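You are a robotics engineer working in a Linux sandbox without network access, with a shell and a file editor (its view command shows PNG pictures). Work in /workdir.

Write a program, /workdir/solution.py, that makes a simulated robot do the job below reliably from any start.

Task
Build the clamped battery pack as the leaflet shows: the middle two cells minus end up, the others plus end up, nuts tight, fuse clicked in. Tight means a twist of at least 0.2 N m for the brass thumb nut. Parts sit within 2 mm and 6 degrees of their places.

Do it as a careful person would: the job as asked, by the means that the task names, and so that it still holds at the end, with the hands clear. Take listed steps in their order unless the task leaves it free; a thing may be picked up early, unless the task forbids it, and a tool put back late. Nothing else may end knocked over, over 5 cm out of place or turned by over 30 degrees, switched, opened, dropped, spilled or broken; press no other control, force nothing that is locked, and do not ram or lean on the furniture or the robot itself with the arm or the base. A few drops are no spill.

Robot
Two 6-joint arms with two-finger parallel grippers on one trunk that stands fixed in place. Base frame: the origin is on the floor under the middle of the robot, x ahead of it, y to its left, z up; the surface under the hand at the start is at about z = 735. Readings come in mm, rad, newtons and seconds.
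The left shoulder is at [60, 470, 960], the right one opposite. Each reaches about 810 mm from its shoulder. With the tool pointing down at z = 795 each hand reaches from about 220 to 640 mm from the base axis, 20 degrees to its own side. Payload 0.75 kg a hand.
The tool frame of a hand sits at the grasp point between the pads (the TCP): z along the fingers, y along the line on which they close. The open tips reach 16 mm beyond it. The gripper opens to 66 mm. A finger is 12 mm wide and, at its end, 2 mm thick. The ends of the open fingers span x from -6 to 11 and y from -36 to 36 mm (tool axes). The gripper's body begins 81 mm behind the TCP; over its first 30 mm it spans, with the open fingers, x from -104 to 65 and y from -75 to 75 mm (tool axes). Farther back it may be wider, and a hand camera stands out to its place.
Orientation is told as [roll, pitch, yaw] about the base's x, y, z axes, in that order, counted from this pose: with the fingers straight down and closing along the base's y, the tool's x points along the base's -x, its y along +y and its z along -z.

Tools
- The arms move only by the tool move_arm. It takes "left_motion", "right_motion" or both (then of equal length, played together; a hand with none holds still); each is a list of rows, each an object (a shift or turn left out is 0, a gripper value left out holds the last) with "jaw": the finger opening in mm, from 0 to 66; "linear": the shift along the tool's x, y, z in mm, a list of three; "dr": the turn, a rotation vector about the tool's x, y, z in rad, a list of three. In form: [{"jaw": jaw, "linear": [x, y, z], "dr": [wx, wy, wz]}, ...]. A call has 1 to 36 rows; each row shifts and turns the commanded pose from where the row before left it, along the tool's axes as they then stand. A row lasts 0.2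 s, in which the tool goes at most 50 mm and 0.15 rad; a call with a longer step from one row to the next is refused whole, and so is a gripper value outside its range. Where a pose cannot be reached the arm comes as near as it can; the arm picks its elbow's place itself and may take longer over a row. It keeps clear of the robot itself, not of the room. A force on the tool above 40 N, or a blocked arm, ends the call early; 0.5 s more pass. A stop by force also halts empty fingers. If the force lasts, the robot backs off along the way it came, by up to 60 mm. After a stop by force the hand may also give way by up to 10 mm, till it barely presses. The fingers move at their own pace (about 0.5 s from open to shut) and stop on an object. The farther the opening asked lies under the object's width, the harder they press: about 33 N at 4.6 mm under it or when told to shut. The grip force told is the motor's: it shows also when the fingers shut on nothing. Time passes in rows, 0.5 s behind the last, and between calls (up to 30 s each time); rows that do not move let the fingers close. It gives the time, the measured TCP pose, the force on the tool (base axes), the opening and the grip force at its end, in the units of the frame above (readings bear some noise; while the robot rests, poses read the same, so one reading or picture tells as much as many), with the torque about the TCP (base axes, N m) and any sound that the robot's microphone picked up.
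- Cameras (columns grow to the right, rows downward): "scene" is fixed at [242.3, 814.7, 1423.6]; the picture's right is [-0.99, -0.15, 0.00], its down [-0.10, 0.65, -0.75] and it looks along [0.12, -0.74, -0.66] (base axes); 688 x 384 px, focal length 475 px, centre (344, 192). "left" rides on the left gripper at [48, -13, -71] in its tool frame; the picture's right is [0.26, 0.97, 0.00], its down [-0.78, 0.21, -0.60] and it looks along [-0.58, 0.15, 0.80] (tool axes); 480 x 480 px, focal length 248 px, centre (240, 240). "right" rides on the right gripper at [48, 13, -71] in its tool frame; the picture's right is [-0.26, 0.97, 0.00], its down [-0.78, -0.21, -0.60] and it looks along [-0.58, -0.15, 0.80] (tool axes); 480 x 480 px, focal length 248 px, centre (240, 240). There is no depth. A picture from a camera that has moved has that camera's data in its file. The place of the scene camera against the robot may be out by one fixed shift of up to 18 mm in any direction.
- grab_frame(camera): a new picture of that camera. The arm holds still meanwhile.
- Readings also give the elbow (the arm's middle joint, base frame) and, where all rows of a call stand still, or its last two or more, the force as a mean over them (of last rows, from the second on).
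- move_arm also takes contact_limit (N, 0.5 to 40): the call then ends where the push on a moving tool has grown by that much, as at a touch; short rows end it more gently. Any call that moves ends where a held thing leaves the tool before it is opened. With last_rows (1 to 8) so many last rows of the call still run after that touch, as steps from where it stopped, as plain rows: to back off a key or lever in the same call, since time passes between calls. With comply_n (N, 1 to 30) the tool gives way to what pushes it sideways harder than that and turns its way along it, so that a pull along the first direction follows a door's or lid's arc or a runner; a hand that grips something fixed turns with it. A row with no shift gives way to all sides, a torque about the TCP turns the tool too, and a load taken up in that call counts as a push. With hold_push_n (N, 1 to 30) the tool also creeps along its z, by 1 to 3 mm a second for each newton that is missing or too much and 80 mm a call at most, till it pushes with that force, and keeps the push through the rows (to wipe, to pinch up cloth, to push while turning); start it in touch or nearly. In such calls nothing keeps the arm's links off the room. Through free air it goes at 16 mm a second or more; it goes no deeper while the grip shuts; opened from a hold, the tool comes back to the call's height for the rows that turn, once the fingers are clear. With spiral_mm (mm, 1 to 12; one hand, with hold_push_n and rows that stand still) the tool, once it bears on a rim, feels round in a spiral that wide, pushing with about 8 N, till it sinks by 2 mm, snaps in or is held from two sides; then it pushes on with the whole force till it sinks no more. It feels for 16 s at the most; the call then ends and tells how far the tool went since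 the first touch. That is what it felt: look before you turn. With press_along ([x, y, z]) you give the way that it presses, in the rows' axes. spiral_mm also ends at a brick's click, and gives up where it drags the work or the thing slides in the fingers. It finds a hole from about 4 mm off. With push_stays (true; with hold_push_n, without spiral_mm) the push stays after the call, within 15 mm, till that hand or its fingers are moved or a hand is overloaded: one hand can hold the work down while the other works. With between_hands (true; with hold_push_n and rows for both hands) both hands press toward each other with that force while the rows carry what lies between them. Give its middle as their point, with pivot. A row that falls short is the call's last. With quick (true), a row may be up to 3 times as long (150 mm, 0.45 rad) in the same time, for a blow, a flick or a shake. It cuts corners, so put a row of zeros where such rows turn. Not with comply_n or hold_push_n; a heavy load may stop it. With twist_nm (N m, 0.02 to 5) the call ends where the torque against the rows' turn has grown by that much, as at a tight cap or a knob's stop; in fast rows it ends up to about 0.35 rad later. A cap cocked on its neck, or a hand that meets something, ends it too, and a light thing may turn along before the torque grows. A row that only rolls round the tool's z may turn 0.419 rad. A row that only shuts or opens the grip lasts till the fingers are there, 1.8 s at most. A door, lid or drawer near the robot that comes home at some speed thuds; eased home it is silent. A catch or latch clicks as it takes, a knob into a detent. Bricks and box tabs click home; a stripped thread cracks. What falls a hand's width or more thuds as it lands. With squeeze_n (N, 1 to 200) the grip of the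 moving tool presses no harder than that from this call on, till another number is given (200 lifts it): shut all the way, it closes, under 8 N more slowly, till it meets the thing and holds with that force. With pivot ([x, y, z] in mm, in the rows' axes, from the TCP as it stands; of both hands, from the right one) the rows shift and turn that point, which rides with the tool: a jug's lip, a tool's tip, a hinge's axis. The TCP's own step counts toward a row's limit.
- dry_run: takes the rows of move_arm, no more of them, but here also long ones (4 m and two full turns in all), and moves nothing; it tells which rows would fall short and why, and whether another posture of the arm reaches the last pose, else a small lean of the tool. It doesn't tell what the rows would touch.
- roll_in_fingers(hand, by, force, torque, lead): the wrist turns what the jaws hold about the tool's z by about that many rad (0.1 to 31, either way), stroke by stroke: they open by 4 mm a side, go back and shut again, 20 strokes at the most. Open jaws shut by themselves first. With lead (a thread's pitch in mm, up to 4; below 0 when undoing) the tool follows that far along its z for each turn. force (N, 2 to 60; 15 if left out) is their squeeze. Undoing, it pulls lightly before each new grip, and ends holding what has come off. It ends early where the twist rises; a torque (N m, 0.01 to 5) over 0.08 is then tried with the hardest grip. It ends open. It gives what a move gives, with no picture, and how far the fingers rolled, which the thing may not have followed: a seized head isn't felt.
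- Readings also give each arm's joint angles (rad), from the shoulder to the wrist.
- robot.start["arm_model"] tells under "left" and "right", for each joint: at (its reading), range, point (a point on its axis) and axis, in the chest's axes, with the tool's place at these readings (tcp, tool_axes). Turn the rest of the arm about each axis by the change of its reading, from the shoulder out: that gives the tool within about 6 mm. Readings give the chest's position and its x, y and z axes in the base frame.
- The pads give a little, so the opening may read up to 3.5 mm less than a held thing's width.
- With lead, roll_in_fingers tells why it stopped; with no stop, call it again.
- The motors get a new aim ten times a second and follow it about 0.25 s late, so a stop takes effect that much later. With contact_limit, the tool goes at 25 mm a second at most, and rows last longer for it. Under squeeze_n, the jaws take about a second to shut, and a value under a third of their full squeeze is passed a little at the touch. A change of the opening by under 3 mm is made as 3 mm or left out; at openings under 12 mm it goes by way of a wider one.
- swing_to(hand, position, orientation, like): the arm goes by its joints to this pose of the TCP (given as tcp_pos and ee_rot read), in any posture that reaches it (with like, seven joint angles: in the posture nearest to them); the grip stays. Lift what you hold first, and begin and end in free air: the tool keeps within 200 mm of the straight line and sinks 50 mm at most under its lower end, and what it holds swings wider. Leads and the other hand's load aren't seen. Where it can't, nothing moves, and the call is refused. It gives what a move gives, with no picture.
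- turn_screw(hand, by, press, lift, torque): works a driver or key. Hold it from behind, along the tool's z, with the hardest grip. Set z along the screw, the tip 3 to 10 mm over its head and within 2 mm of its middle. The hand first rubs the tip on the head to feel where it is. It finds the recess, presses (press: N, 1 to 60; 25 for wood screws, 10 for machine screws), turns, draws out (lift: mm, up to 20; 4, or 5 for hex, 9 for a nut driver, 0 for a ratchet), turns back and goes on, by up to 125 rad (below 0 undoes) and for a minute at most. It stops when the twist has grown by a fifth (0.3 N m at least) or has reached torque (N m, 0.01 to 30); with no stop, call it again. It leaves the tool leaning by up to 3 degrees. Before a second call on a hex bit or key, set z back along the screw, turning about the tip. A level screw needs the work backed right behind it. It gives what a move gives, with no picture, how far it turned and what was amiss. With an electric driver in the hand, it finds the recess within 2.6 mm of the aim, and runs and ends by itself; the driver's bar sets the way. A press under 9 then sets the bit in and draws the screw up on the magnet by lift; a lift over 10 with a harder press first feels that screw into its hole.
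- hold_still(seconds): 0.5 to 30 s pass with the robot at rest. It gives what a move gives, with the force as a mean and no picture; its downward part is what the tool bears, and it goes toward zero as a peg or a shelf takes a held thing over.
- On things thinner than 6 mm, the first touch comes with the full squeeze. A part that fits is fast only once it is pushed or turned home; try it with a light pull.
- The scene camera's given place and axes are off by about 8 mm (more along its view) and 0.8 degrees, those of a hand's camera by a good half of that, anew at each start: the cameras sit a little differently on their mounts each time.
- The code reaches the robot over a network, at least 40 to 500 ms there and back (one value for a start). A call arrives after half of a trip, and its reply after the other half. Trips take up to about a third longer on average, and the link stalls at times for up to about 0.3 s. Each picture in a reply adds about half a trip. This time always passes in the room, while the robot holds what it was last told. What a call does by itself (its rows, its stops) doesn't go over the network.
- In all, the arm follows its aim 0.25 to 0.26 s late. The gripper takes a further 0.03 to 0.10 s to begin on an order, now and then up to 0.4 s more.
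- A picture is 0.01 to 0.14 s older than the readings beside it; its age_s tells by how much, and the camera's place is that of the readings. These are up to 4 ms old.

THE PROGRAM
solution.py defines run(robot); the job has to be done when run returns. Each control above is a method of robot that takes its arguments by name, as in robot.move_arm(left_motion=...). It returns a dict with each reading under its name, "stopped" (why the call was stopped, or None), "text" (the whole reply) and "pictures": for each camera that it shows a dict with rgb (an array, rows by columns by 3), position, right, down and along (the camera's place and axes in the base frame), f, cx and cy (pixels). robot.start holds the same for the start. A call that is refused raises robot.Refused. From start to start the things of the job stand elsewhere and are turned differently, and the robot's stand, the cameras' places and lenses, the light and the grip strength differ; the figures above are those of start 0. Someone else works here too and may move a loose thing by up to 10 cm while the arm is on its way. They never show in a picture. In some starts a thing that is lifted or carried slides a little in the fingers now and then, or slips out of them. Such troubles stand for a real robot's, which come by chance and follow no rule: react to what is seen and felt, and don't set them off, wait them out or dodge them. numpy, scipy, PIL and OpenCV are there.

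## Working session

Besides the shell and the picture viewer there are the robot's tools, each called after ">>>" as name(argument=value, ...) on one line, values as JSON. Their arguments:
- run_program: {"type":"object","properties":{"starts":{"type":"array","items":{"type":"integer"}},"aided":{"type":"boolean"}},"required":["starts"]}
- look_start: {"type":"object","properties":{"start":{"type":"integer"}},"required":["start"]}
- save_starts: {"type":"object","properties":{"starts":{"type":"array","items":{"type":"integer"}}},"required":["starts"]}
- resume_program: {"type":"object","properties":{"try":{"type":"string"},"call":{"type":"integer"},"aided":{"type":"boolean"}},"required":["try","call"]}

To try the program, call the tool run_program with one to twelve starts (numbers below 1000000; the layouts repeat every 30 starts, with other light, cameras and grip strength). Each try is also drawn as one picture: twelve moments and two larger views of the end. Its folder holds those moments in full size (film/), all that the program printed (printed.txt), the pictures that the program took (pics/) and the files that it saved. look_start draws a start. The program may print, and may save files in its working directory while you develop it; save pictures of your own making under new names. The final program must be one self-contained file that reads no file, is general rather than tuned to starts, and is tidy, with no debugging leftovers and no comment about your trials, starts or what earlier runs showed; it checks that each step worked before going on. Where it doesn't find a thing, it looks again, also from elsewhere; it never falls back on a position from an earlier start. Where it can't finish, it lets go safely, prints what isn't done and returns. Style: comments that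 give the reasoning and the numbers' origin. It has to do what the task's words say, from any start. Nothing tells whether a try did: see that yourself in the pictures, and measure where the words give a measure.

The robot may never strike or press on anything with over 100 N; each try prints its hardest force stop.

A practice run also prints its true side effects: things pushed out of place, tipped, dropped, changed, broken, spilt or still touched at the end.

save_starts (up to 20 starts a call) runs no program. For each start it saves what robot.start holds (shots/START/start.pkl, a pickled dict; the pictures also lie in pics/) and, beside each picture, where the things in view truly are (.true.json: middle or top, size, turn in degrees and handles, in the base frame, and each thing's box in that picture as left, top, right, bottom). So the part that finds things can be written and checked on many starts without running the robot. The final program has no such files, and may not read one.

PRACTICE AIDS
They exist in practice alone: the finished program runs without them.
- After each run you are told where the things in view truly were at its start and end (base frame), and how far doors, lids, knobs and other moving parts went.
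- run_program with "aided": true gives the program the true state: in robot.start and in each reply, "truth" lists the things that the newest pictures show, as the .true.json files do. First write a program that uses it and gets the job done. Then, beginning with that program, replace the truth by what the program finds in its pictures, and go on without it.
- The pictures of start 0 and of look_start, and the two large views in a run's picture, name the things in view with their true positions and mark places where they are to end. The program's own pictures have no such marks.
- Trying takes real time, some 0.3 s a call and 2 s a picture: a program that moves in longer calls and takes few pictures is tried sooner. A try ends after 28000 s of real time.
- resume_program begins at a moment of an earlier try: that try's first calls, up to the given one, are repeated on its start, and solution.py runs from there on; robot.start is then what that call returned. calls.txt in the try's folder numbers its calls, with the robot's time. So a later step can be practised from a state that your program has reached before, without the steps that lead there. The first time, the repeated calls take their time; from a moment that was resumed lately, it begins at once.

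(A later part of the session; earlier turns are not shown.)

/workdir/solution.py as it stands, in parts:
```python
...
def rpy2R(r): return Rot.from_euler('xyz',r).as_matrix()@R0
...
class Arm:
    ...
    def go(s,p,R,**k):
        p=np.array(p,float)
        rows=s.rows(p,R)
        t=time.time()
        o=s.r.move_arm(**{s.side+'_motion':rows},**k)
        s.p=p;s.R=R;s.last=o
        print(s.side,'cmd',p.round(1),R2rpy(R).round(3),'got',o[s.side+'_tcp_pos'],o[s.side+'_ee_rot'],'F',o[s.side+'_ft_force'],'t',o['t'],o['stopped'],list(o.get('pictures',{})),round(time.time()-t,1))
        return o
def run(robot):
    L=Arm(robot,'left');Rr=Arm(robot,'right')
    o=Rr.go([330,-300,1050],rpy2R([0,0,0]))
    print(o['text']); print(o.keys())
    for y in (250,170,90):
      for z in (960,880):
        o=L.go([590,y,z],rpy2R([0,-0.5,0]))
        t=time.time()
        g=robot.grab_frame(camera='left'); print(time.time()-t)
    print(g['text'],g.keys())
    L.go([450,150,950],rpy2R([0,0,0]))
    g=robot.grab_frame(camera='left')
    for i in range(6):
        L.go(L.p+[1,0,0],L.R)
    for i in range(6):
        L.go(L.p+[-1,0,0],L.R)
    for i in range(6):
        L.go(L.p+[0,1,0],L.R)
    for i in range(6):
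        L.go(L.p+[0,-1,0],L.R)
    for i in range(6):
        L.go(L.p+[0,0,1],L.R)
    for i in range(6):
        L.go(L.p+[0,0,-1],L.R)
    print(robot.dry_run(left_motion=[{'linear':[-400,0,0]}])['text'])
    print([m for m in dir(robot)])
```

View /workdir/runs/004_start0/film.png

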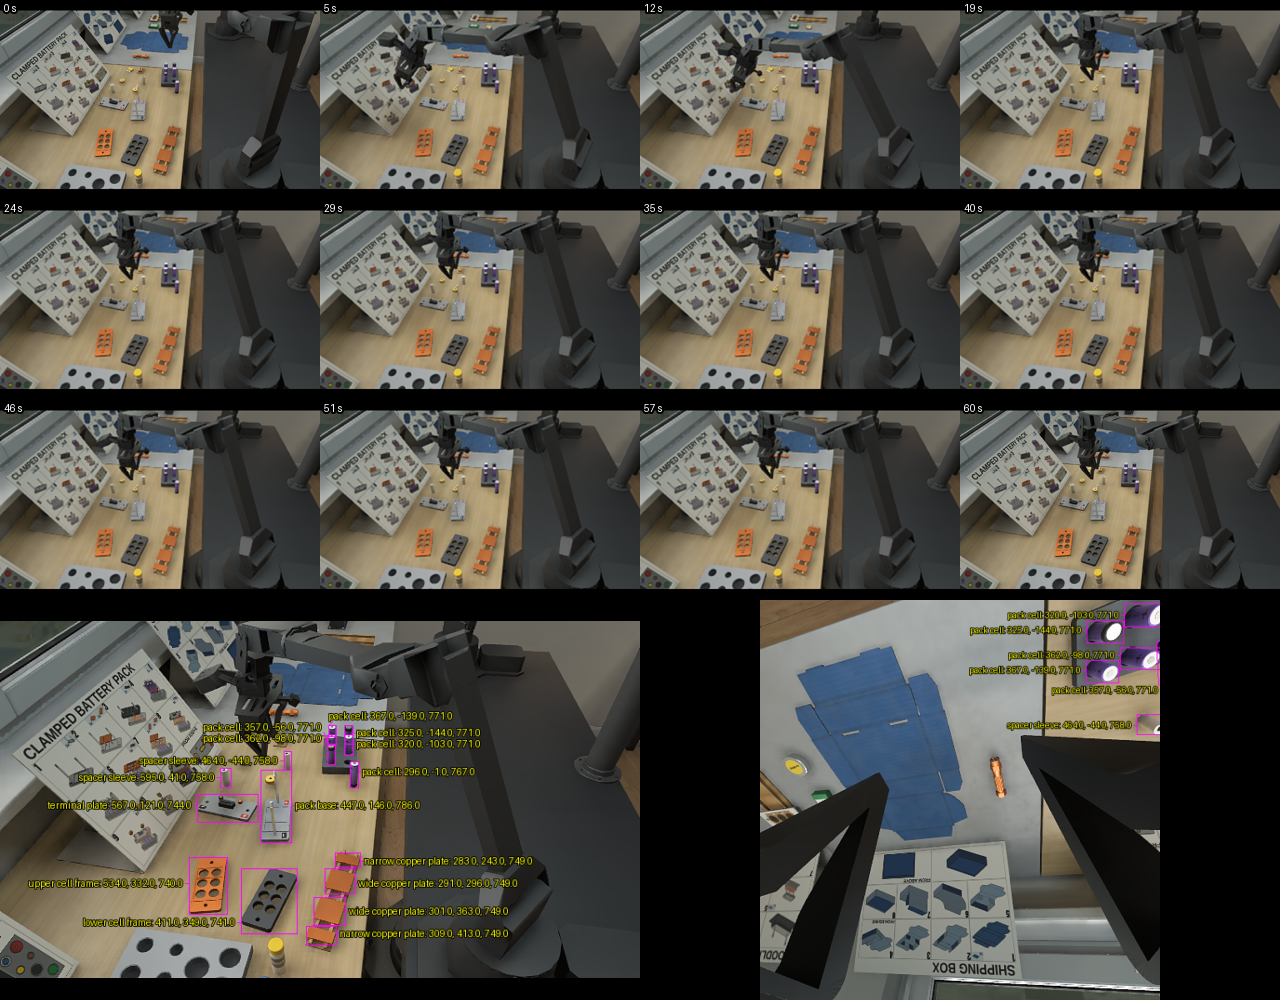

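```bash
cd /workdir; python3 -c "
from PIL import Image
M=Image.new('RGB',(1440,960))
for i,n in enumerate([4,8,13,6,11,15]):
    M.paste(Image.open(f'runs/004_start0/pics/{n:03d}_left.png').rotate(180),((i%3)*480,(i//3)*480))
M.save('v/a.png')"
```

```text
(no output)
```

View /workdir/v/a.png

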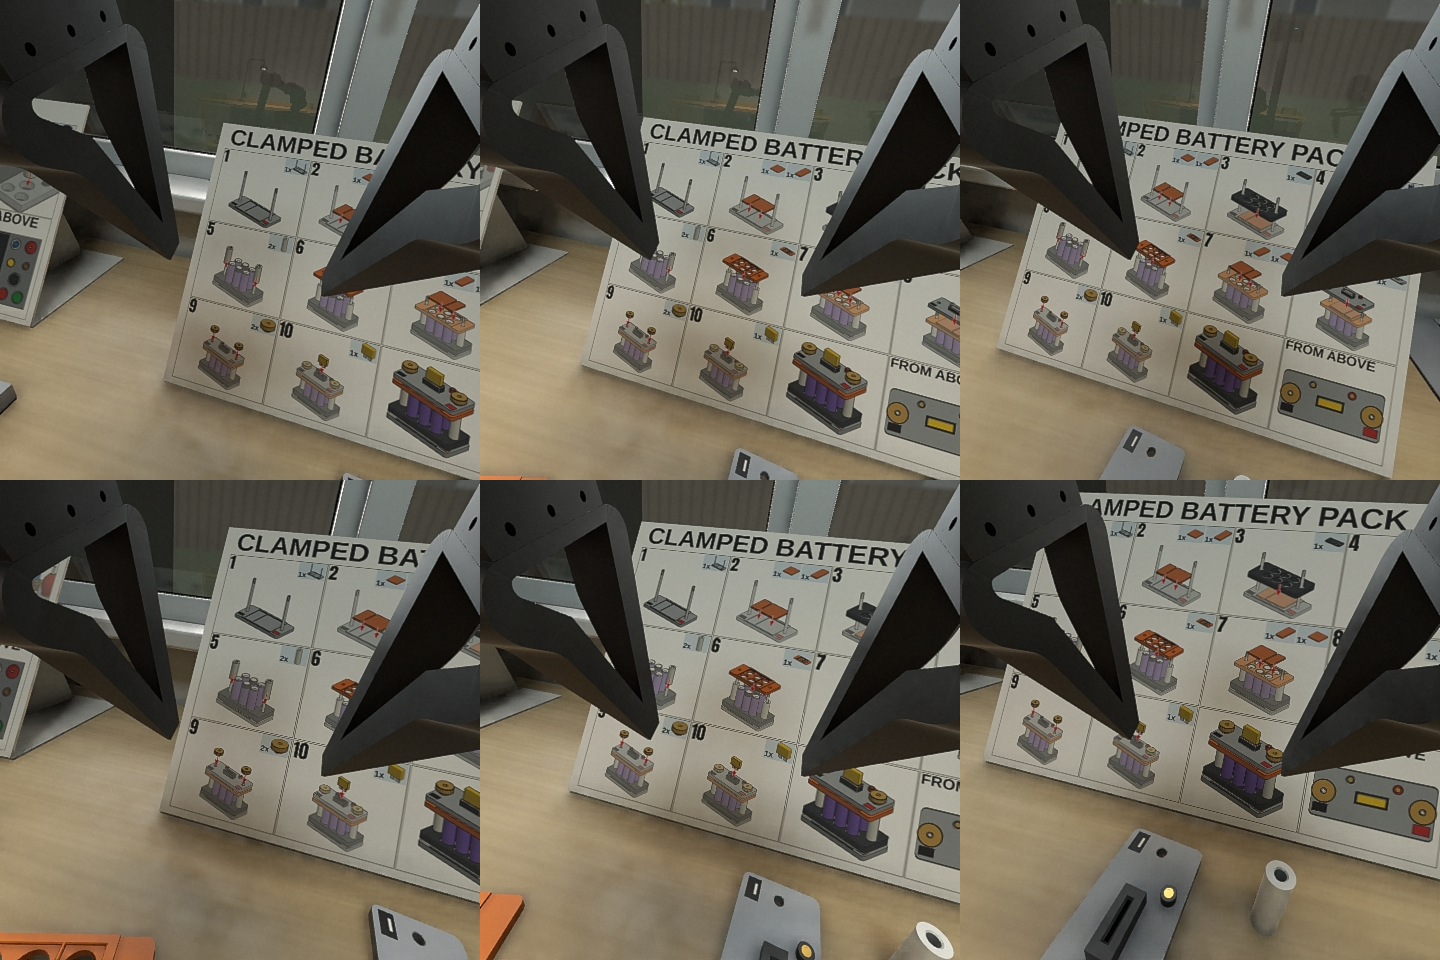

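```bash
cd /workdir; python3 -c "
import json,numpy as np
c=json.load(open('shots/0/pics/000_scene.json'))
def ray(u,v): return np.array(c['along'])+np.array(c['right'])*(u-c['cx'])/c['f']+np.array(c['down'])*(v-c['cy'])/c['f']
def hit(u,v,z):
    r=ray(u,v);p=np.array(c['position']);return p+r*(z-p[2])/r[2]
for n,u,v,z in [('bl',153,270,735),('br',238,138,735),('nut',262.5,150,744),('nut',290,170,744),('fuse',280,126,738),('holder',303,128,742)]: print(n,hit(u,v,z).round())
for z in (900,930,960): print(hit(14,145,z).round(),hit(153,30,z).round())
"
```

```text
bl [678. 312. 735.]
br [ 659. -120.  735.]
nut [579. -69. 744.]
nut [496.  -4. 744.]
fuse [ 567. -185.  738.]
holder [ 505. -179.  742.]
[968. 191. 900.] [ 951. -352.  900.]
[926. 227. 930.] [ 911. -285.  930.]
[884. 262. 960.] [ 870. -218.  960.]
```

```bash
cd /workdir; python3 - <<'EOF'
s=open('solution.py').read()
head=s[:s.index('def run(robot)')]
open('head.py','w').write(head)
open('solution.py','w').write(head+'''
LOG=[]
def shot(robot,A,tag):
    g=robot.grab_frame(camera=A.side); p=g['pictures'][A.side]
    LOG.append((tag,A.side,p,{k:v for k,v in A.last.items() if k not in('pictures','truth')}))
def run(robot):
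    L=Arm(robot,'left');Rr=Arm(robot,'right')
    Rr.go([330,-300,1050],rpy2R([0,0,0]))
    def panel(A,y,z,tag):
        sg=1 if A.side=='left' else -1
        P=np.array([665+0.5*(z-735),y,z])
        A.go(P-55*np.array([.89,.15*sg,-.43])+[0,0,-10],rpy2R([0,-0.5,0])); shot(robot,A,tag)
    L.go([550,150,980],rpy2R([0,-.5,0]))
    panel(L,150,940,'p2');panel(L,45,940,'p3');panel(L,45,860,'p7');panel(L,150,860,'p6')
    L.go([500,300,950],rpy2R([0,0,0]))
    def views(A,c,tag,h,yaws=(0,),pit=(0.6,0)):
        for yw in yaws:
          for pt in pit:
            R=rpy2R([0,pt,yw]); sg=1 if A.side=='left' else -1
            al=R@np.array([-.58,.15*sg,.8]); 
            p=np.array(c)-al*h/abs(al[2])+R@np.array([25,0,10])*(1 if h<70 else 0)
            A.go(p,R); shot(robot,A,tag)
    views(L,[534,332,744],'upper',55,(0,0.8))
    views(L,[411,349,747],'lower',55,(0,-0.8))
    views(L,[296,330,751],'plates',55,(0,))
    L.go([350,200,900],rpy2R([0,0,0]))
    views(L,[447,146,743],'base',125,(0,0.8))
    L.go([440,146,870],rpy2R([0,0.6,0.17]))
    L.go([420,146,800],rpy2R([0,0.6,0.17]));shot(robot,L,'base')
    L.go([440,146,810],rpy2R([0,0.0,0.17]));shot(robot,L,'base')
    L.go([440,146,900],rpy2R([0,0.0,0.17]))
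    L.go([540,121,900],rpy2R([0,0.0,0.17]))
    views(L,[567,121,744],'term',90,(0,-1.2),(0.3,0))
    L.go([450,350,950],rpy2R([0,0,0]))
    Rr.go([550,-60,980],rpy2R([0,-.5,0]))
    panel(Rr,-60,940,'p4');panel(Rr,-60,860,'p8')
    Rr.go([550,-120,900],rpy2R([0,0,0]))
    views(Rr,[567,-185,738],'fuse',40,(0,1.0),(0.5,0,-0.4))
    views(Rr,[505,-179,745],'holder',40,(0,),(0.5,0))
    Rr.go([550,-100,850],rpy2R([0,0,0]))
    views(Rr,[579,-69,744],'nut',40,(0,),(0.5,0,-0.5))
    Rr.go([550,-100,880],rpy2R([0,0,0]))
    views(Rr,[464,-44,781],'sleeve',45,(0,),(0.5,0))
    Rr.go([400,-100,900],rpy2R([0,0,0]))
    views(Rr,[342,-100,804],'cells',55,(0,),(0.5,0))
    for j in (50,30,18,8,0):
        Rr.last=robot.move_arm(right_motion=[{'jaw':j}]); shot(robot,Rr,'jaw')
        print(j,Rr.last['right_gripper_width'])
    pickle.dump(LOG,open('log.pkl','wb'))
''')
EOF
```

```text
(no output)
```

>>> run_program(starts=[0])

```text
start 0: the program ran to its end; ended at 144 s after 105 calls; force stops 1, the hardest at 40 N; side effects: none; picture: runs/005_start0/film.png
truly, at the start (base frame, mm): pack base middle [447.0, 146.0, 786.0], turned -80.0 degrees; narrow copper plate middle [309.0, 413.0, 749.0], turned -99.0 degrees; wide copper plate middle [301.0, 363.0, 749.0], turned -99.0 degrees; wide copper plate middle [291.0, 296.0, 749.0], turned -99.0 degrees; narrow copper plate middle [283.0, 243.0, 749.0], turned -99.0 degrees; lower cell frame middle [411.0, 349.0, 741.0], turned -101.0 degrees; pack cell middle [296.0, -1.0, 767.0], turned -105.0 degrees; pack cell middle [362.0, -98.0, 771.0], turned -83.0 degrees; pack cell middle [325.0, -144.0, 771.0], turned -83.0 degrees; pack cell middle [357.0, -56.0, 771.0], turned -83.0 degrees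; pack cell middle [320.0, -103.0, 771.0], turned -83.0 degrees; pack cell middle [367.0, -139.0, 771.0], turned -83.0 degrees; spacer sleeve middle [464.0, -44.0, 758.0], turned 15.0 degrees; spacer sleeve middle [595.0, 41.0, 758.0], turned -118.0 degrees; upper cell frame middle [534.0, 332.0, 740.0], turned -77.0 degrees; terminal plate middle [567.0, 121.0, 744.0], turned 172.0 degrees
truly, at the end (base frame, mm): pack base middle [430.0, 100.0, 786.0], turned -41.0 degrees; narrow copper plate middle [309.0, 413.0, 749.0], turned -99.0 degrees; wide copper plate middle [301.0, 363.0, 749.0], turned -99.0 degrees; wide copper plate middle [291.0, 296.0, 749.0], turned -99.0 degrees; narrow copper plate middle [283.0, 243.0, 749.0], turned -99.0 degrees; lower cell frame middle [411.0, 349.0, 741.0], turned -101.0 degrees; pack cell middle [296.0, -1.0, 767.0], turned -105.0 degrees; spacer sleeve middle [464.0, -44.0, 758.0], turned 15.0 degrees; spacer sleeve middle [595.0, 41.0, 758.0], turned -118.0 degrees; upper cell frame middle [579.0, 259.0, 740.0], turned -77.0 degrees; terminal plate middle [567.0, 121.0, 744.0], turned 172.0 degrees; brass thumb nut middle [575.0, -43.0, 742.0], turned 138.0 degrees; brass thumb nut middle [492.0, 18.0, 742.0], turned 170.0 degrees; yellow fuse middle [564.0, -150.0, 739.0], turned -27.0 degrees; swab tube middle [365.0, 475.0, 773.0], turned -90.0 degrees; cell block middle [282.0, -79.0, 746.0], turned -88.0 degrees
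.4] [-0.019, 0.009, -0.005] F [7.5, 7.7, -1.5] t 90.1 None [] 0.7
right cmd [ 535.1 -178.9  781.2] [0.  0.5 0. ] got [378.3, -188.0, 803.0] [0.0, 0.492, -0.005] F [-8.8, -5.7, 0.7] t 92.0 None [] 0.8
right cmd [ 513.  -177.5  768. ] [0. 0. 0.] got [359.7, -191.9, 777.5] [-0.014, 0.023, -0.018] F [9.6, 3.2, -3.7] t 94.7 None [] 1.0
right cmd [ 481.7 -173.3  759.1] [ 0.  -0.4  0. ] got [335.3, -189.4, 779.3] [0.003, -0.398, -0.059] F [9.3, -0.8, 4.4] t 97.0 None [] 1.2
right cmd [ 544.6 -208.5  781.2] [0.  0.5 1. ] got [385.4, -215.7, 803.1] [0.002, 0.491, 0.993] F [-7.0, -5.5, 2.1] t 100.6 None [] 1.5
right cmd [ 531.5 -226.4  768. ] [0. 0. 1.] got [371.8, -236.5, 777.6] [0.01, 0.028, 0.995] F [6.1, 5.4, -5.1] t 103.1 None [] 0.8
right cmd [ 511.  -250.5  759.1] [ 0.  -0.4  1. ] got [351.4, -256.6, 771.9] [0.014, -0.384, 1.003] F [5.2, 4.2, -5.0] t 105.4 None [] 0.7
right cmd [ 473.1 -172.9  788.2] [0.  0.5 0. ] got [316.8, -182.8, 810.7] [0.01, 0.491, 0.009] F [-6.6, -5.0, 1.8] t 109.0 None [] 1.1
right cmd [ 451.  -171.5  775. ] [0. 0. 0.] got [293.2, -182.3, 787.5] [-0.021, 0.021, -0.005] F [5.7, 5.3, -4.0] t 111.5 None [] 0.7
right cmd [ 550. -100.  850.] [0. 0. 0.] got [391.0, -109.3, 874.9] [0.002, 0.0, -0.003] F [-7.4, -6.8, -1.1] t 114.0 None [] 0.9
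right cmd [547.1 -62.9 787.2] [0.  0.5 0. ] got [391.9, -70.3, 808.1] [0.003, 0.492, 0.004] F [-10.9, -9.7, 1.4] t 115.8 None [] 0.6
right cmd [525.  -61.5 774. ] [0. 0. 0.] got [367.0, -74.9, 776.9] [-0.024, 0.029, -0.006] F [8.4, 9.0, -3.3] t 118.3 None [] 0.7
right cmd [477.7 -54.8 763.2] [ 0.  -0.5  0. ] got [329.3, -69.8, 779.9] [-0.035, -0.505, 0.023] F [7.0, 6.2, 2.1] t 120.8 None [] 1.1
right cmd [ 550. -100.  880.] [0. 0. 0.] got [392.8, -111.9, 890.3] [-0.009, 0.002, -0.004] F [-3.9, -2.8, -2.1] t 123.2 None [] 1.2
right cmd [431.5 -37.1 829.2] [0.  0.5 0. ] got [277.5, -46.6, 848.9] [-0.002, 0.489, -0.005] F [-7.1, -9.2, 0.3] t 125.2 None [] 0.9
right cmd [406.4 -35.6 816. ] [0. 0. 0.] got [251.1, -47.3, 823.1] [-0.028, 0.021, -0.005] F [4.8, 9.3, -3.2] t 127.8 None [] 0.7
right cmd [ 400. -100.  900.] [0. 0. 0.] got [244.7, -105.1, 909.7] [-0.014, 0.007, -0.005] F [3.2, 7.8, -1.7] t 130.1 None [] 0.6
right cmd [308.2 -91.6 862.2] [0.  0.5 0. ] got [155.8, -97.3, 886.8] [0.012, 0.476, 0.002] F [-0.8, 0.2, 1.9] t 132.0 None [] 0.8
right cmd [277.1 -89.7 849. ] [0. 0. 0.] got [122.0, -100.0, 861.0] [-0.028, 0.007, -0.01] F [1.4, 8.9, -2.5] t 134.6 None [] 0.7
50 50.0
30 30.0
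18 18.0
8 8.0
0 0.0
```

```bash
cd /workdir; cut -c1-200 runs/005_start0/printed.txt | sed -n 18,40p; ls runs/005_start0
```

```text
left cmd [350. 200. 900.] [0. 0. 0.] got [335.1, 304.5, 859.2] [-0.044, 0.511, -0.133] F [-6.2, 4.1, 0.9] t 45.8 None [] 0.8
left cmd [443.6 127.  868. ] [0.  0.6 0. ] got [403.9, 224.8, 817.5] [-0.277, 1.042, -0.382] F [9.5, -3.0, 0.3] t 48.2 stopped in row 5 (left hand): the force on the tool passed its limit at 40 N (the
left cmd [356.4 122.6 868. ] [0. 0. 0.] got [325.7, 237.3, 850.9] [-0.14, 0.468, -0.201] F [7.1, -3.4, -2.2] t 50.7 None [] 0.8
left cmd [458.2 130.3 868. ] [0.  0.6 0.8] got [415.9, 225.2, 814.6] [0.392, 0.974, 0.911] F [-9.9, 4.5, 2.2] t 54.0 None [] 0.9
left cmd [400.7  64.7 868. ] [0.  0.  0.8] got [357.7, 172.1, 838.0] [0.269, 0.414, 0.691] F [7.4, -5.9, -2.2] t 56.5 None [] 0.8
left cmd [440. 146. 870.] [-0.    0.6   0.17] got [404.0, 242.0, 820.9] [-0.106, 1.052, -0.077] F [-11.5, 5.2, 2.3] t 59.7 None [] 1.0
left cmd [420. 146. 800.] [-0.    0.6   0.17] got [367.2, 244.2, 775.5] [-0.13, 1.024, -0.084] F [15.9, -2.2, 10.2] t 61.2 None [] 0.8
left cmd [440. 146. 810.] [0.   0.   0.17] got [374.9, 241.4, 758.9] [-0.057, 0.49, -0.009] F [8.0, -3.1, -3.6] t 63.9 None [] 0.7
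left cmd [440. 146. 900.] [0.   0.   0.17] got [410.4, 245.4, 834.8] [-0.051, 0.491, -0.011] F [0.1, 0.0, -3.5] t 65.9 None [] 0.5
left cmd [540. 121. 900.] [0.   0.   0.17] got [501.1, 203.0, 810.3] [-0.063, 0.459, -0.012] F [-13.0, 6.3, 0.2] t 67.6 None [] 0.7
left cmd [536.4 106.6 834. ] [0.  0.3 0. ] got [488.3, 196.9, 788.9] [-0.094, 0.564, -0.093] F [-10.2, 4.1, 2.0] t 68.9 None [] 0.4
left cmd [501.8 104.1 834. ] [0. 0. 0.] got [452.1, 198.7, 784.4] [-0.07, 0.306, -0.068] F [8.8, -5.1, -2.5] t 71.2 None [] 0.6
left cmd [542.5 144.3 834. ] [-0.   0.3 -1.2] got [494.7, 233.6, 783.6] [-0.302, 0.307, -1.346] F [-13.7, 7.4, 2.0] t 74.8 None [] 1.0
left cmd [527.6 175.7 834. ] [ 0.   0.  -1.2] got [477.4, 268.2, 769.5] [-0.308, 0.05, -1.265] F [10.7, -3.2, -3.2] t 76.9 None [] 1.1
left cmd [450. 350. 950.] [0. 0. 0.] got [447.6, 448.0, 890.9] [-0.096, 0.297, -0.079] F [7.4, 0.1, -3.3] t 80.5 None [] 1.0
right cmd [550. -60. 980.] [ 0.  -0.5  0. ] got [551.9, -63.9, 970.2] [-0.01, -0.485, -0.004] F [-9.3, -10.8, -2.4] t 84.2 None [] 1.2
right cmd [718.6 -51.8 953.6] [ 0.  -0.5  0. ] got [559.0, -61.6, 963.0] [-0.019, -0.482, 0.007] F [-2.5, -1.0, -0.2] t 85.4 None [] 0.6
right cmd [678.6 -51.8 873.6] [ 0.  -0.5  0. ] got [522.2, -62.1, 871.0] [-0.029, -0.471, 0.004] F [11.3, 11.6, -1.9] t 87.6 None [] 0.6
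right cmd [ 550. -120.  900.] [0. 0. 0.] got [393.6, -128.5, 904.4] [-0.019, 0.009, -0.005] F [7.5, 7.7, -1.5] t 90.1 None [] 0.7
right cmd [ 535.1 -178.9  781.2] [0.  0.5 0. ] got [378.3, -188.0, 803.0] [0.0, 0.492, -0.005] F [-8.8, -5.7, 0.7] t 92.0 None [] 0.8
right cmd [ 513.  -177.5  768. ] [0. 0. 0.] got [359.7, -191.9, 777.5] [-0.014, 0.023, -0.018] F [9.6, 3.2, -3.7] t 94.7 None [] 1.0
right cmd [ 481.7 -173.3  759.1] [ 0.  -0.4  0. ] got [335.3, -189.4, 779.3] [0.003, -0.398, -0.059] F [9.3, -0.8, 4.4] t 97.0 None [] 1.2
right cmd [ 544.6 -208.5  781.2] [0.  0.5 1. ] got [385.4, -215.7, 803.1] [0.002, 0.491, 0.993] F [-7.0, -5.5, 2.1] t 100.6 None [] 1.5
calls.txt
film
film.png
log.pkl
pics
printed.txt
solution.py
```

View /workdir/runs/005_start0/film.png

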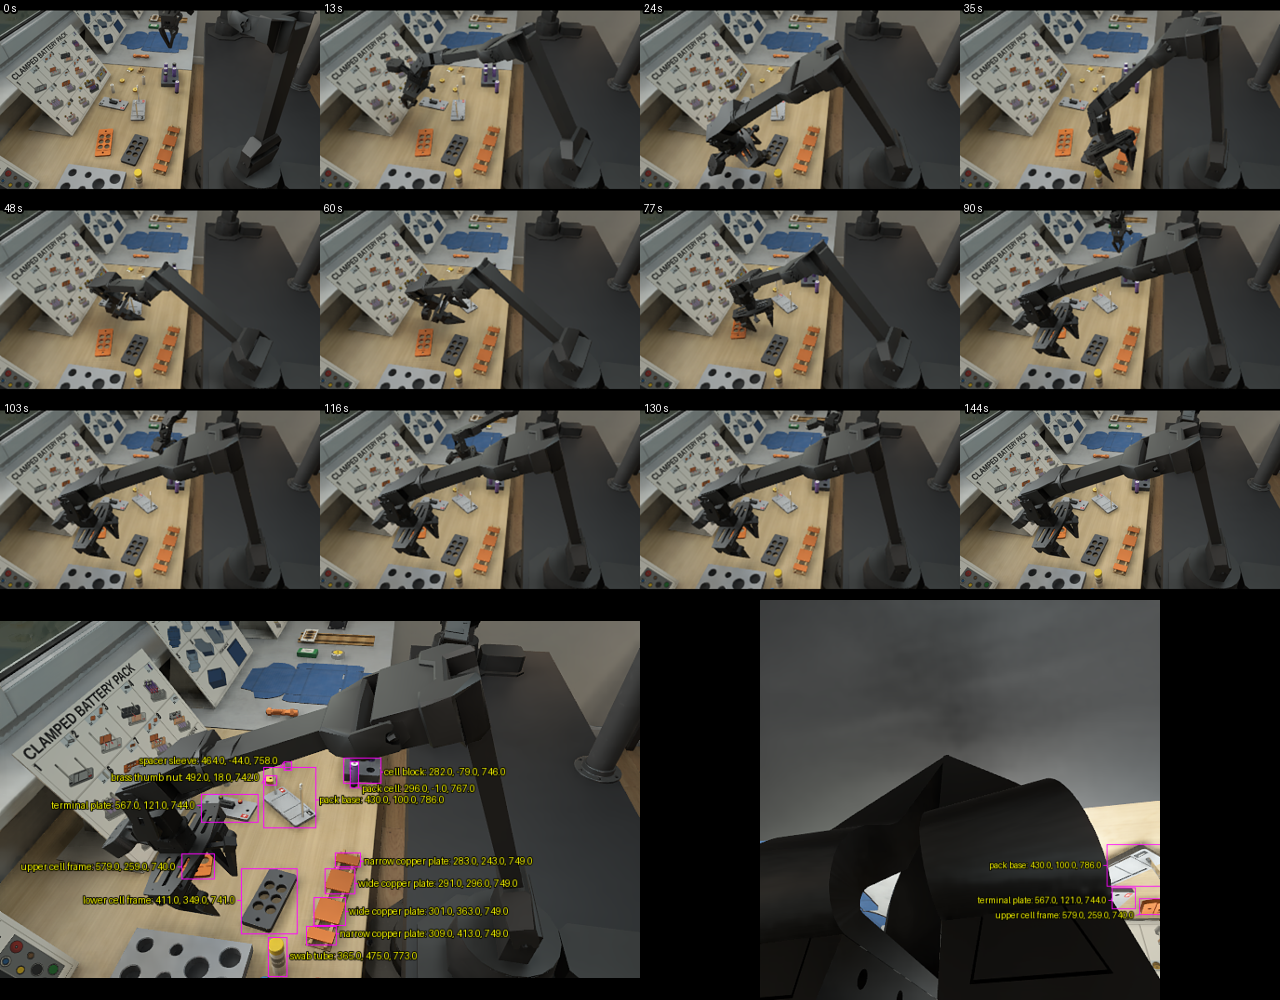

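```bash
cd /workdir; cut -c1-200 runs/005_start0/printed.txt | sed -n 1,17p; grep -h "stopped in" runs/005_start0/printed.txt | cut -c130-; python3 -c "
import pickle
L=pickle.load(open('runs/005_start0/log.pkl','rb'))
for i,(tag,side,p,o) in enumerate(L):
    t=[l for l in o['text'].split('\n') if not any(l.startswith(k) for k in ('t:','left_','right_','chest'))]
    if i<18 or tag in('p4',): print(i,tag,t)
"
```

```text
right cmd [ 330. -300. 1050.] [0. 0. 0.] got [332.4, -299.7, 1041.0] [-0.002, 0.012, 0.0] F [7.3, 4.4, 2.1] t 2.1 None [] 0.7
left cmd [550. 150. 980.] [ 0.  -0.5  0. ] got [548.7, 150.5, 981.2] [-0.002, -0.485, -0.002] F [-7.8, 7.0, -1.2] t 4.8 None [] 0.8
left cmd [718.6 141.8 953.6] [ 0.  -0.5  0. ] got [633.0, 144.9, 967.1] [-0.005, -0.495, -0.002] F [-5.5, 3.2, 0.2] t 6.6 None [] 0.6
left cmd [718.6  36.8 953.6] [ 0.  -0.5  0. ] got [632.7, 145.7, 967.6] [-0.007, -0.494, 0.004] F [-3.4, 2.8, 0.3] t 8.3 None [] 0.4
left cmd [678.6  36.8 873.6] [ 0.  -0.5  0. ] got [588.6, 145.3, 865.1] [0.018, -0.461, -0.007] F [12.3, -8.9, -1.4] t 10.5 None [] 0.6
left cmd [678.6 141.8 873.6] [ 0.  -0.5  0. ] got [590.9, 248.6, 867.6] [0.009, -0.464, -0.005] F [10.4, -5.5, -2.2] t 12.8 None [] 0.6
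left cmd [500. 300. 950.] [0. 0. 0.] got [417.5, 403.9, 958.8] [-0.005, 0.007, -0.005] F [7.4, -1.8, -1.3] t 16.1 None [] 0.9
left cmd [506.2 323.6 804.9] [0.  0.6 0. ] got [419.2, 426.8, 821.5] [-0.018, 0.594, -0.014] F [-7.9, 0.9, 1.1] t 18.1 None [] 0.6
left cmd [469.1 321.7 789. ] [0. 0. 0.] got [381.5, 427.9, 796.0] [-0.014, 0.023, 0.002] F [7.3, 0.0, -2.7] t 20.8 None [] 0.8
left cmd [520.6 306.3 804.9] [0.  0.6 0.8] got [432.9, 410.0, 818.4] [-0.014, 0.602, 0.785] F [-8.4, -1.1, 1.2] t 24.0 None [] 1.0
left cmd [496.2 278.3 789. ] [0.  0.  0.8] got [408.4, 383.8, 794.5] [0.009, 0.028, 0.808] F [7.4, -1.1, -3.5] t 26.5 None [] 0.7
left cmd [383.2 340.6 807.9] [0.  0.6 0. ] got [301.1, 443.7, 821.6] [-0.021, 0.576, -0.007] F [1.2, -0.5, 1.7] t 29.8 None [] 0.9
left cmd [346.1 338.7 792. ] [0. 0. 0.] got [260.3, 443.7, 804.2] [-0.016, 0.012, 0.004] F [5.3, -0.4, -2.8] t 32.2 None [] 0.7
left cmd [385.7 363.1 807.9] [-0.   0.6 -0.8] got [299.1, 467.4, 822.2] [0.0, 0.581, -0.792] F [-5.8, 1.8, 2.4] t 35.5 None [] 0.9
left cmd [358.4 388.4 792. ] [ 0.   0.  -0.8] got [272.2, 491.8, 803.9] [-0.012, -0.002, -0.801] F [5.2, -0.1, -3.4] t 38.1 None [] 0.8
left cmd [268.2 321.6 811.9] [0.  0.6 0. ] got [195.9, 436.7, 822.6] [-0.045, 0.501, -0.136] F [-3.2, 2.1, 1.1] t 41.1 None [] 0.9
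left cmd [231.1 319.7 796. ] [0. 0. 0.] got [195.8, 436.2, 822.8] [-0.047, 0.504, -0.134] F [-4.8, 0.6, 1.3] t 42.8 None [] 0.5
 row 5 (left hand): the force on the tool passed its limit at 40 N (the readings are from after the stop); the commanded pose is now the measured one [] 0.9
0 p2 ['left hand out of reach, approached as far as the arm can: row 4 (row 4: the arm is stretched; short by 30.0 mm and 0.0 rad)', "left joints allow a turn about the tool's z of: [3.491, -2.443]"]
1 p3 ['left hand out of reach, approached as far as the arm can: row 1 (row 1: the arm is stretched; short by 26.0 mm and 0.0 rad)', "left joints allow a turn about the tool's z of: [3.491, -2.443]"]
2 p7 ["left joints allow a turn about the tool's z of: [3.84, -2.269]"]
3 p6 ["left joints allow a turn about the tool's z of: [3.665, -2.269]"]
4 upper ["left joints allow a turn about the tool's z of: [2.967, -2.967]"]
5 upper ["left joints allow a turn about the tool's z of: [3.142, -2.967]"]
6 upper ["left joints allow a turn about the tool's z of: [3.491, -2.443]"]
7 upper ["left joints allow a turn about the tool's z of: [4.014, -1.92]"]
8 lower ["left joints allow a turn about the tool's z of: [2.967, -2.967]"]
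9 lower ["left joints allow a turn about the tool's z of: [3.142, -2.967]"]
10 lower ["left joints allow a turn about the tool's z of: [2.618, -3.316]"]
11 lower ["left joints allow a turn about the tool's z of: [2.094, -4.014]"]
12 plates ["left hand out of reach, approached as far as the arm can: row 8 (row 8: the arm would meet the robot's body; short by 3.0 mm and 0.035 rad)", "left joints allow a turn about the tool's z of: [0.0, -0.175]"]
13 plates ["left hand out of reach, approached as far as the arm can: row 1 (row 1: the arm would meet the robot's body; short by 9.0 mm and 0.122 rad)", "left joints allow a turn about the tool's z of: [0.0, -0.175]"]
14 base ['left hand out of reach, approached as far as the arm can: row 5 (row 5: joint 2, 5 at its end (1 is at the shoulder); short by 4.0 mm and 0.017 rad)', "left joints allow a turn about the tool's z of: [3.316, -2.618]", 'stops so far: 1, the hardest at 40 N', 'stopped in row 5 (left hand): the force on the tool passed its limit at 40 N (the readings are from after the stop); the commanded pose is now the measured one']
15 base ["left joints allow a turn about the tool's z of: [3.316, -2.793]", 'stops so far: 1, the hardest at 40 N']
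16 base ["left joints allow a turn about the tool's z of: [3.84, -2.094]", 'stops so far: 1, the hardest at 40 N']
17 base ["left joints allow a turn about the tool's z of: [4.189, -1.745]", 'stops so far: 1, the hardest at 40 N']
24 p4 ['right hand out of reach, approached as far as the arm can: row 1 (row 1: the arm is stretched; short by 18.0 mm and 0.0 rad)', "right joints allow a turn about the tool's z of: [2.269, -3.665]", 'stops so far: 1, the hardest at 40 N']
```

```bash
cd /workdir; cat > kin0.py <<'EOF'
import pickle,numpy as np
from scipy.spatial.transform import Rotation as Rot
from scipy.optimize import least_squares
from head import *
L=pickle.load(open('runs/005_start0/log.pkl','rb'))
def rz(a): return Rot.from_rotvec([0,0,a]).as_matrix()
def ry(a): return Rot.from_rotvec([0,a,0]).as_matrix()
def rx(a): return Rot.from_rotvec([a,0,0]).as_matrix()
def fk(q,side,P):
    s=1 if side=='left' else -1
    q=np.array(q)[[0,1,3,4,5,6]]
    R=rz(-s*q[0]); p=np.array([P[0],s*P[1],P[2]])
    R=R@ry(q[1]); p=p+R@[P[3],0,P[4]]; el=p
    R=R@ry(P[7]*q[2]+P[8]); p=p+R@[P[5],0,0]
    R=R@rx(-s*q[3]*P[9])@ry(q[4]*P[10])@rx(-s*q[5]*P[11]); p=p+R@[P[6],0,0]
    T=R@np.array([[0,0,1],[0,1,0],[-1,0,0.]])
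    return p,T,el
import itertools
for a,b,c,d in itertools.product([1,-1],repeat=4):
  P=[60,470,960,60,300,300,199.8,a,-a*np.pi/2,b,c,d]
  E=[]
  for tag,side,p,o in L:
    pp,T,el=fk(o[side+'_joint angles'],side,P)
    E.append([*(pp-o[side+'_tcp_pos']),*Rot.from_matrix(T.T@rpy2R(o[side+'_ee_rot'])).as_rotvec(),*(el-o[side+'_elbow'])])
  E=np.array(E)
  if np.abs(E).mean(0)[:3].max()<30: print(a,b,c,d,E.mean(0).round(3),E.std(0).round(3))
print(np.array([o['left_joint angles'] for t,s,p,o in L[:8]]))
for s in (0,1,2): 
    st=pickle.load(open(f'shots/{s}/start.pkl','rb'))
    print(st['chest position'],st['chest axes'],st['arm_model']['left']['point'],st['arm_model']['right']['point'][1])
for s in range(30):
    st=pickle.load(open(f'shots/{s}/start.pkl','rb'))
    o=[]
    for side in('left','right'):
        p=st['pictures'][side]; R=rpy2R(st[side+'_ee_rot'])
        o+= [(R.T@(p['position']-st[side+'_tcp_pos'])).round(1),(R.T@p['along']).round(3),p['f'],p['cx']]
    if s<12: print(s,*o)
EOF
python3 kin0.py; python3 -c "
from PIL import Image
import pickle
L=pickle.load(open('runs/005_start0/log.pkl','rb'))
M=Image.new('RGB',(1440,960))
for i,n in enumerate([0,2,3,24,25,18]):
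    M.paste(Image.fromarray(L[n][2]['rgb']).rotate(180),((i%3)*480,(i//3)*480))
M.save('v/a.png')"
```

```text
1 1 1 1 [ 0.183  0.192 -0.242  0.    -0.001 -0.     0.272  0.171 -0.207] [0.304 0.38  0.326 0.001 0.001 0.001 0.355 0.38  0.311]
1 1 1 -1 [ 0.183  0.192 -0.242  0.    -0.     0.309  0.272  0.171 -0.207] [3.040e-01 3.800e-01 3.260e-01 1.000e-03 1.000e-03 1.703e+00 3.550e-01
 3.800e-01 3.110e-01]
[[ 0.595  1.038  0.     0.255 -0.267  1.429  0.572]
 [ 0.595  1.045  0.     0.239 -0.267  1.44   0.574]
 [ 0.641  0.813  0.     1.025 -0.346  0.963  0.787]
 [ 0.468  0.614  0.     1.386 -0.311  0.749  0.651]
 [ 0.087  0.651  0.     1.545  0.059  1.538  0.058]
 [ 0.12   0.286  0.     2.185  0.026  0.691  0.101]
 [-0.049  0.604  0.     1.653  0.412  1.365  0.557]
 [ 0.23   0.37   0.     2.044  0.03   0.752  1.016]]
[0.0, 0.3, 959.9] [[1.0, 0.0, 0.0], [0.0, 1.0, 0.0], [0.0, 0.0, 1.0]] [[60.0, 470.0, -48.1], [60.0, 470.0, 0.0], [60.0, 470.0, 0.0], [121.3, 396.8, 290.6], [248.4, 245.0, 318.4], [312.0, 169.1, 332.3], [311.2, 169.9, 227.5]] [60.0, -470.0, 0.0]
[-0.2, 0.0, 960.0] [[1.0, 0.0, 0.0], [0.0, 1.0, 0.0], [0.0, 0.0, 1.0]] [[60.0, 470.0, -48.0], [60.0, 470.0, 0.0], [60.0, 470.0, 0.0], [157.8, 277.7, 216.8], [246.6, 103.1, 257.2], [291.0, 15.8, 277.4], [290.2, 17.2, 172.6]] [60.0, -470.0, 0.0]
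[-0.0, 0.0, 960.1] [[1.0, 0.0, 0.0], [0.0, 1.0, 0.0], [0.0, 0.0, 1.0]] [[60.0, 470.0, -48.0], [60.0, 470.0, 0.0], [60.0, 470.0, 0.0], [153.2, 349.9, 265.4], [274.8, 193.1, 240.3], [335.6, 114.7, 227.8], [334.7, 115.7, 123.0]] [60.0, -470.0, 0.0]
0 [ 48.6 -12.4 -69.5] [-0.577  0.155  0.801] 248.2 240.0 [ 48.2  13.1 -70.8] [-0.577 -0.151  0.802] 248.2 240.0
1 [ 48.5 -12.5 -69.2] [-0.577  0.153  0.802] 248.2 240.0 [ 48.4  13.2 -70.8] [-0.577 -0.152  0.803] 248.2 240.0
2 [ 48.1 -12.6 -69.9] [-0.576  0.154  0.803] 248.2 240.0 [ 48.4  13.  -71. ] [-0.577 -0.151  0.803] 248.2 240.0
3 [ 48.4 -12.9 -69.6] [-0.577  0.153  0.802] 248.2 240.0 [ 48.6  13.2 -70.9] [-0.577 -0.153  0.802] 248.2 240.0
4 [ 47.8 -12.6 -69.6] [-0.577  0.154  0.802] 248.2 240.0 [ 46.   12.2 -68.8] [-0.576 -0.151  0.803] 248.2 240.0
5 [ 48.4 -12.2 -69.2] [-0.578  0.151  0.802] 248.2 240.0 [ 48.   13.2 -70.8] [-0.578 -0.155  0.801] 248.2 240.0
6 [ 48.2 -12.9 -69.8] [-0.578  0.152  0.802] 248.2 240.0 [ 48.4  12.4 -70.6] [-0.578 -0.153  0.801] 248.2 240.0
7 [ 48.  -13.1 -69.5] [-0.576  0.154  0.803] 248.2 240.0 [ 48.5  12.5 -70.8] [-0.577 -0.15   0.803] 248.2 240.0
8 [ 48.1 -13.1 -69.4] [-0.578  0.154  0.802] 248.2 240.0 [ 48.2  12.5 -70.6] [-0.577 -0.152  0.803] 248.2 240.0
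9 [ 47.8 -12.8 -69.5] [-0.578  0.15   0.802] 248.2 240.0 [ 47.7  12.4 -70.7] [-0.577 -0.154  0.802] 248.2 240.0
10 [ 48.2 -12.5 -69.3] [-0.577  0.155  0.802] 248.2 240.0 [ 47.9  13.2 -70.6] [-0.578 -0.153  0.802] 248.2 240.0
11 [ 48.3 -12.7 -69.2] [-0.578  0.153  0.801] 248.2 240.0 [ 47.2  13.  -69.1] [-0.578 -0.153  0.802] 248.2 240.0
```

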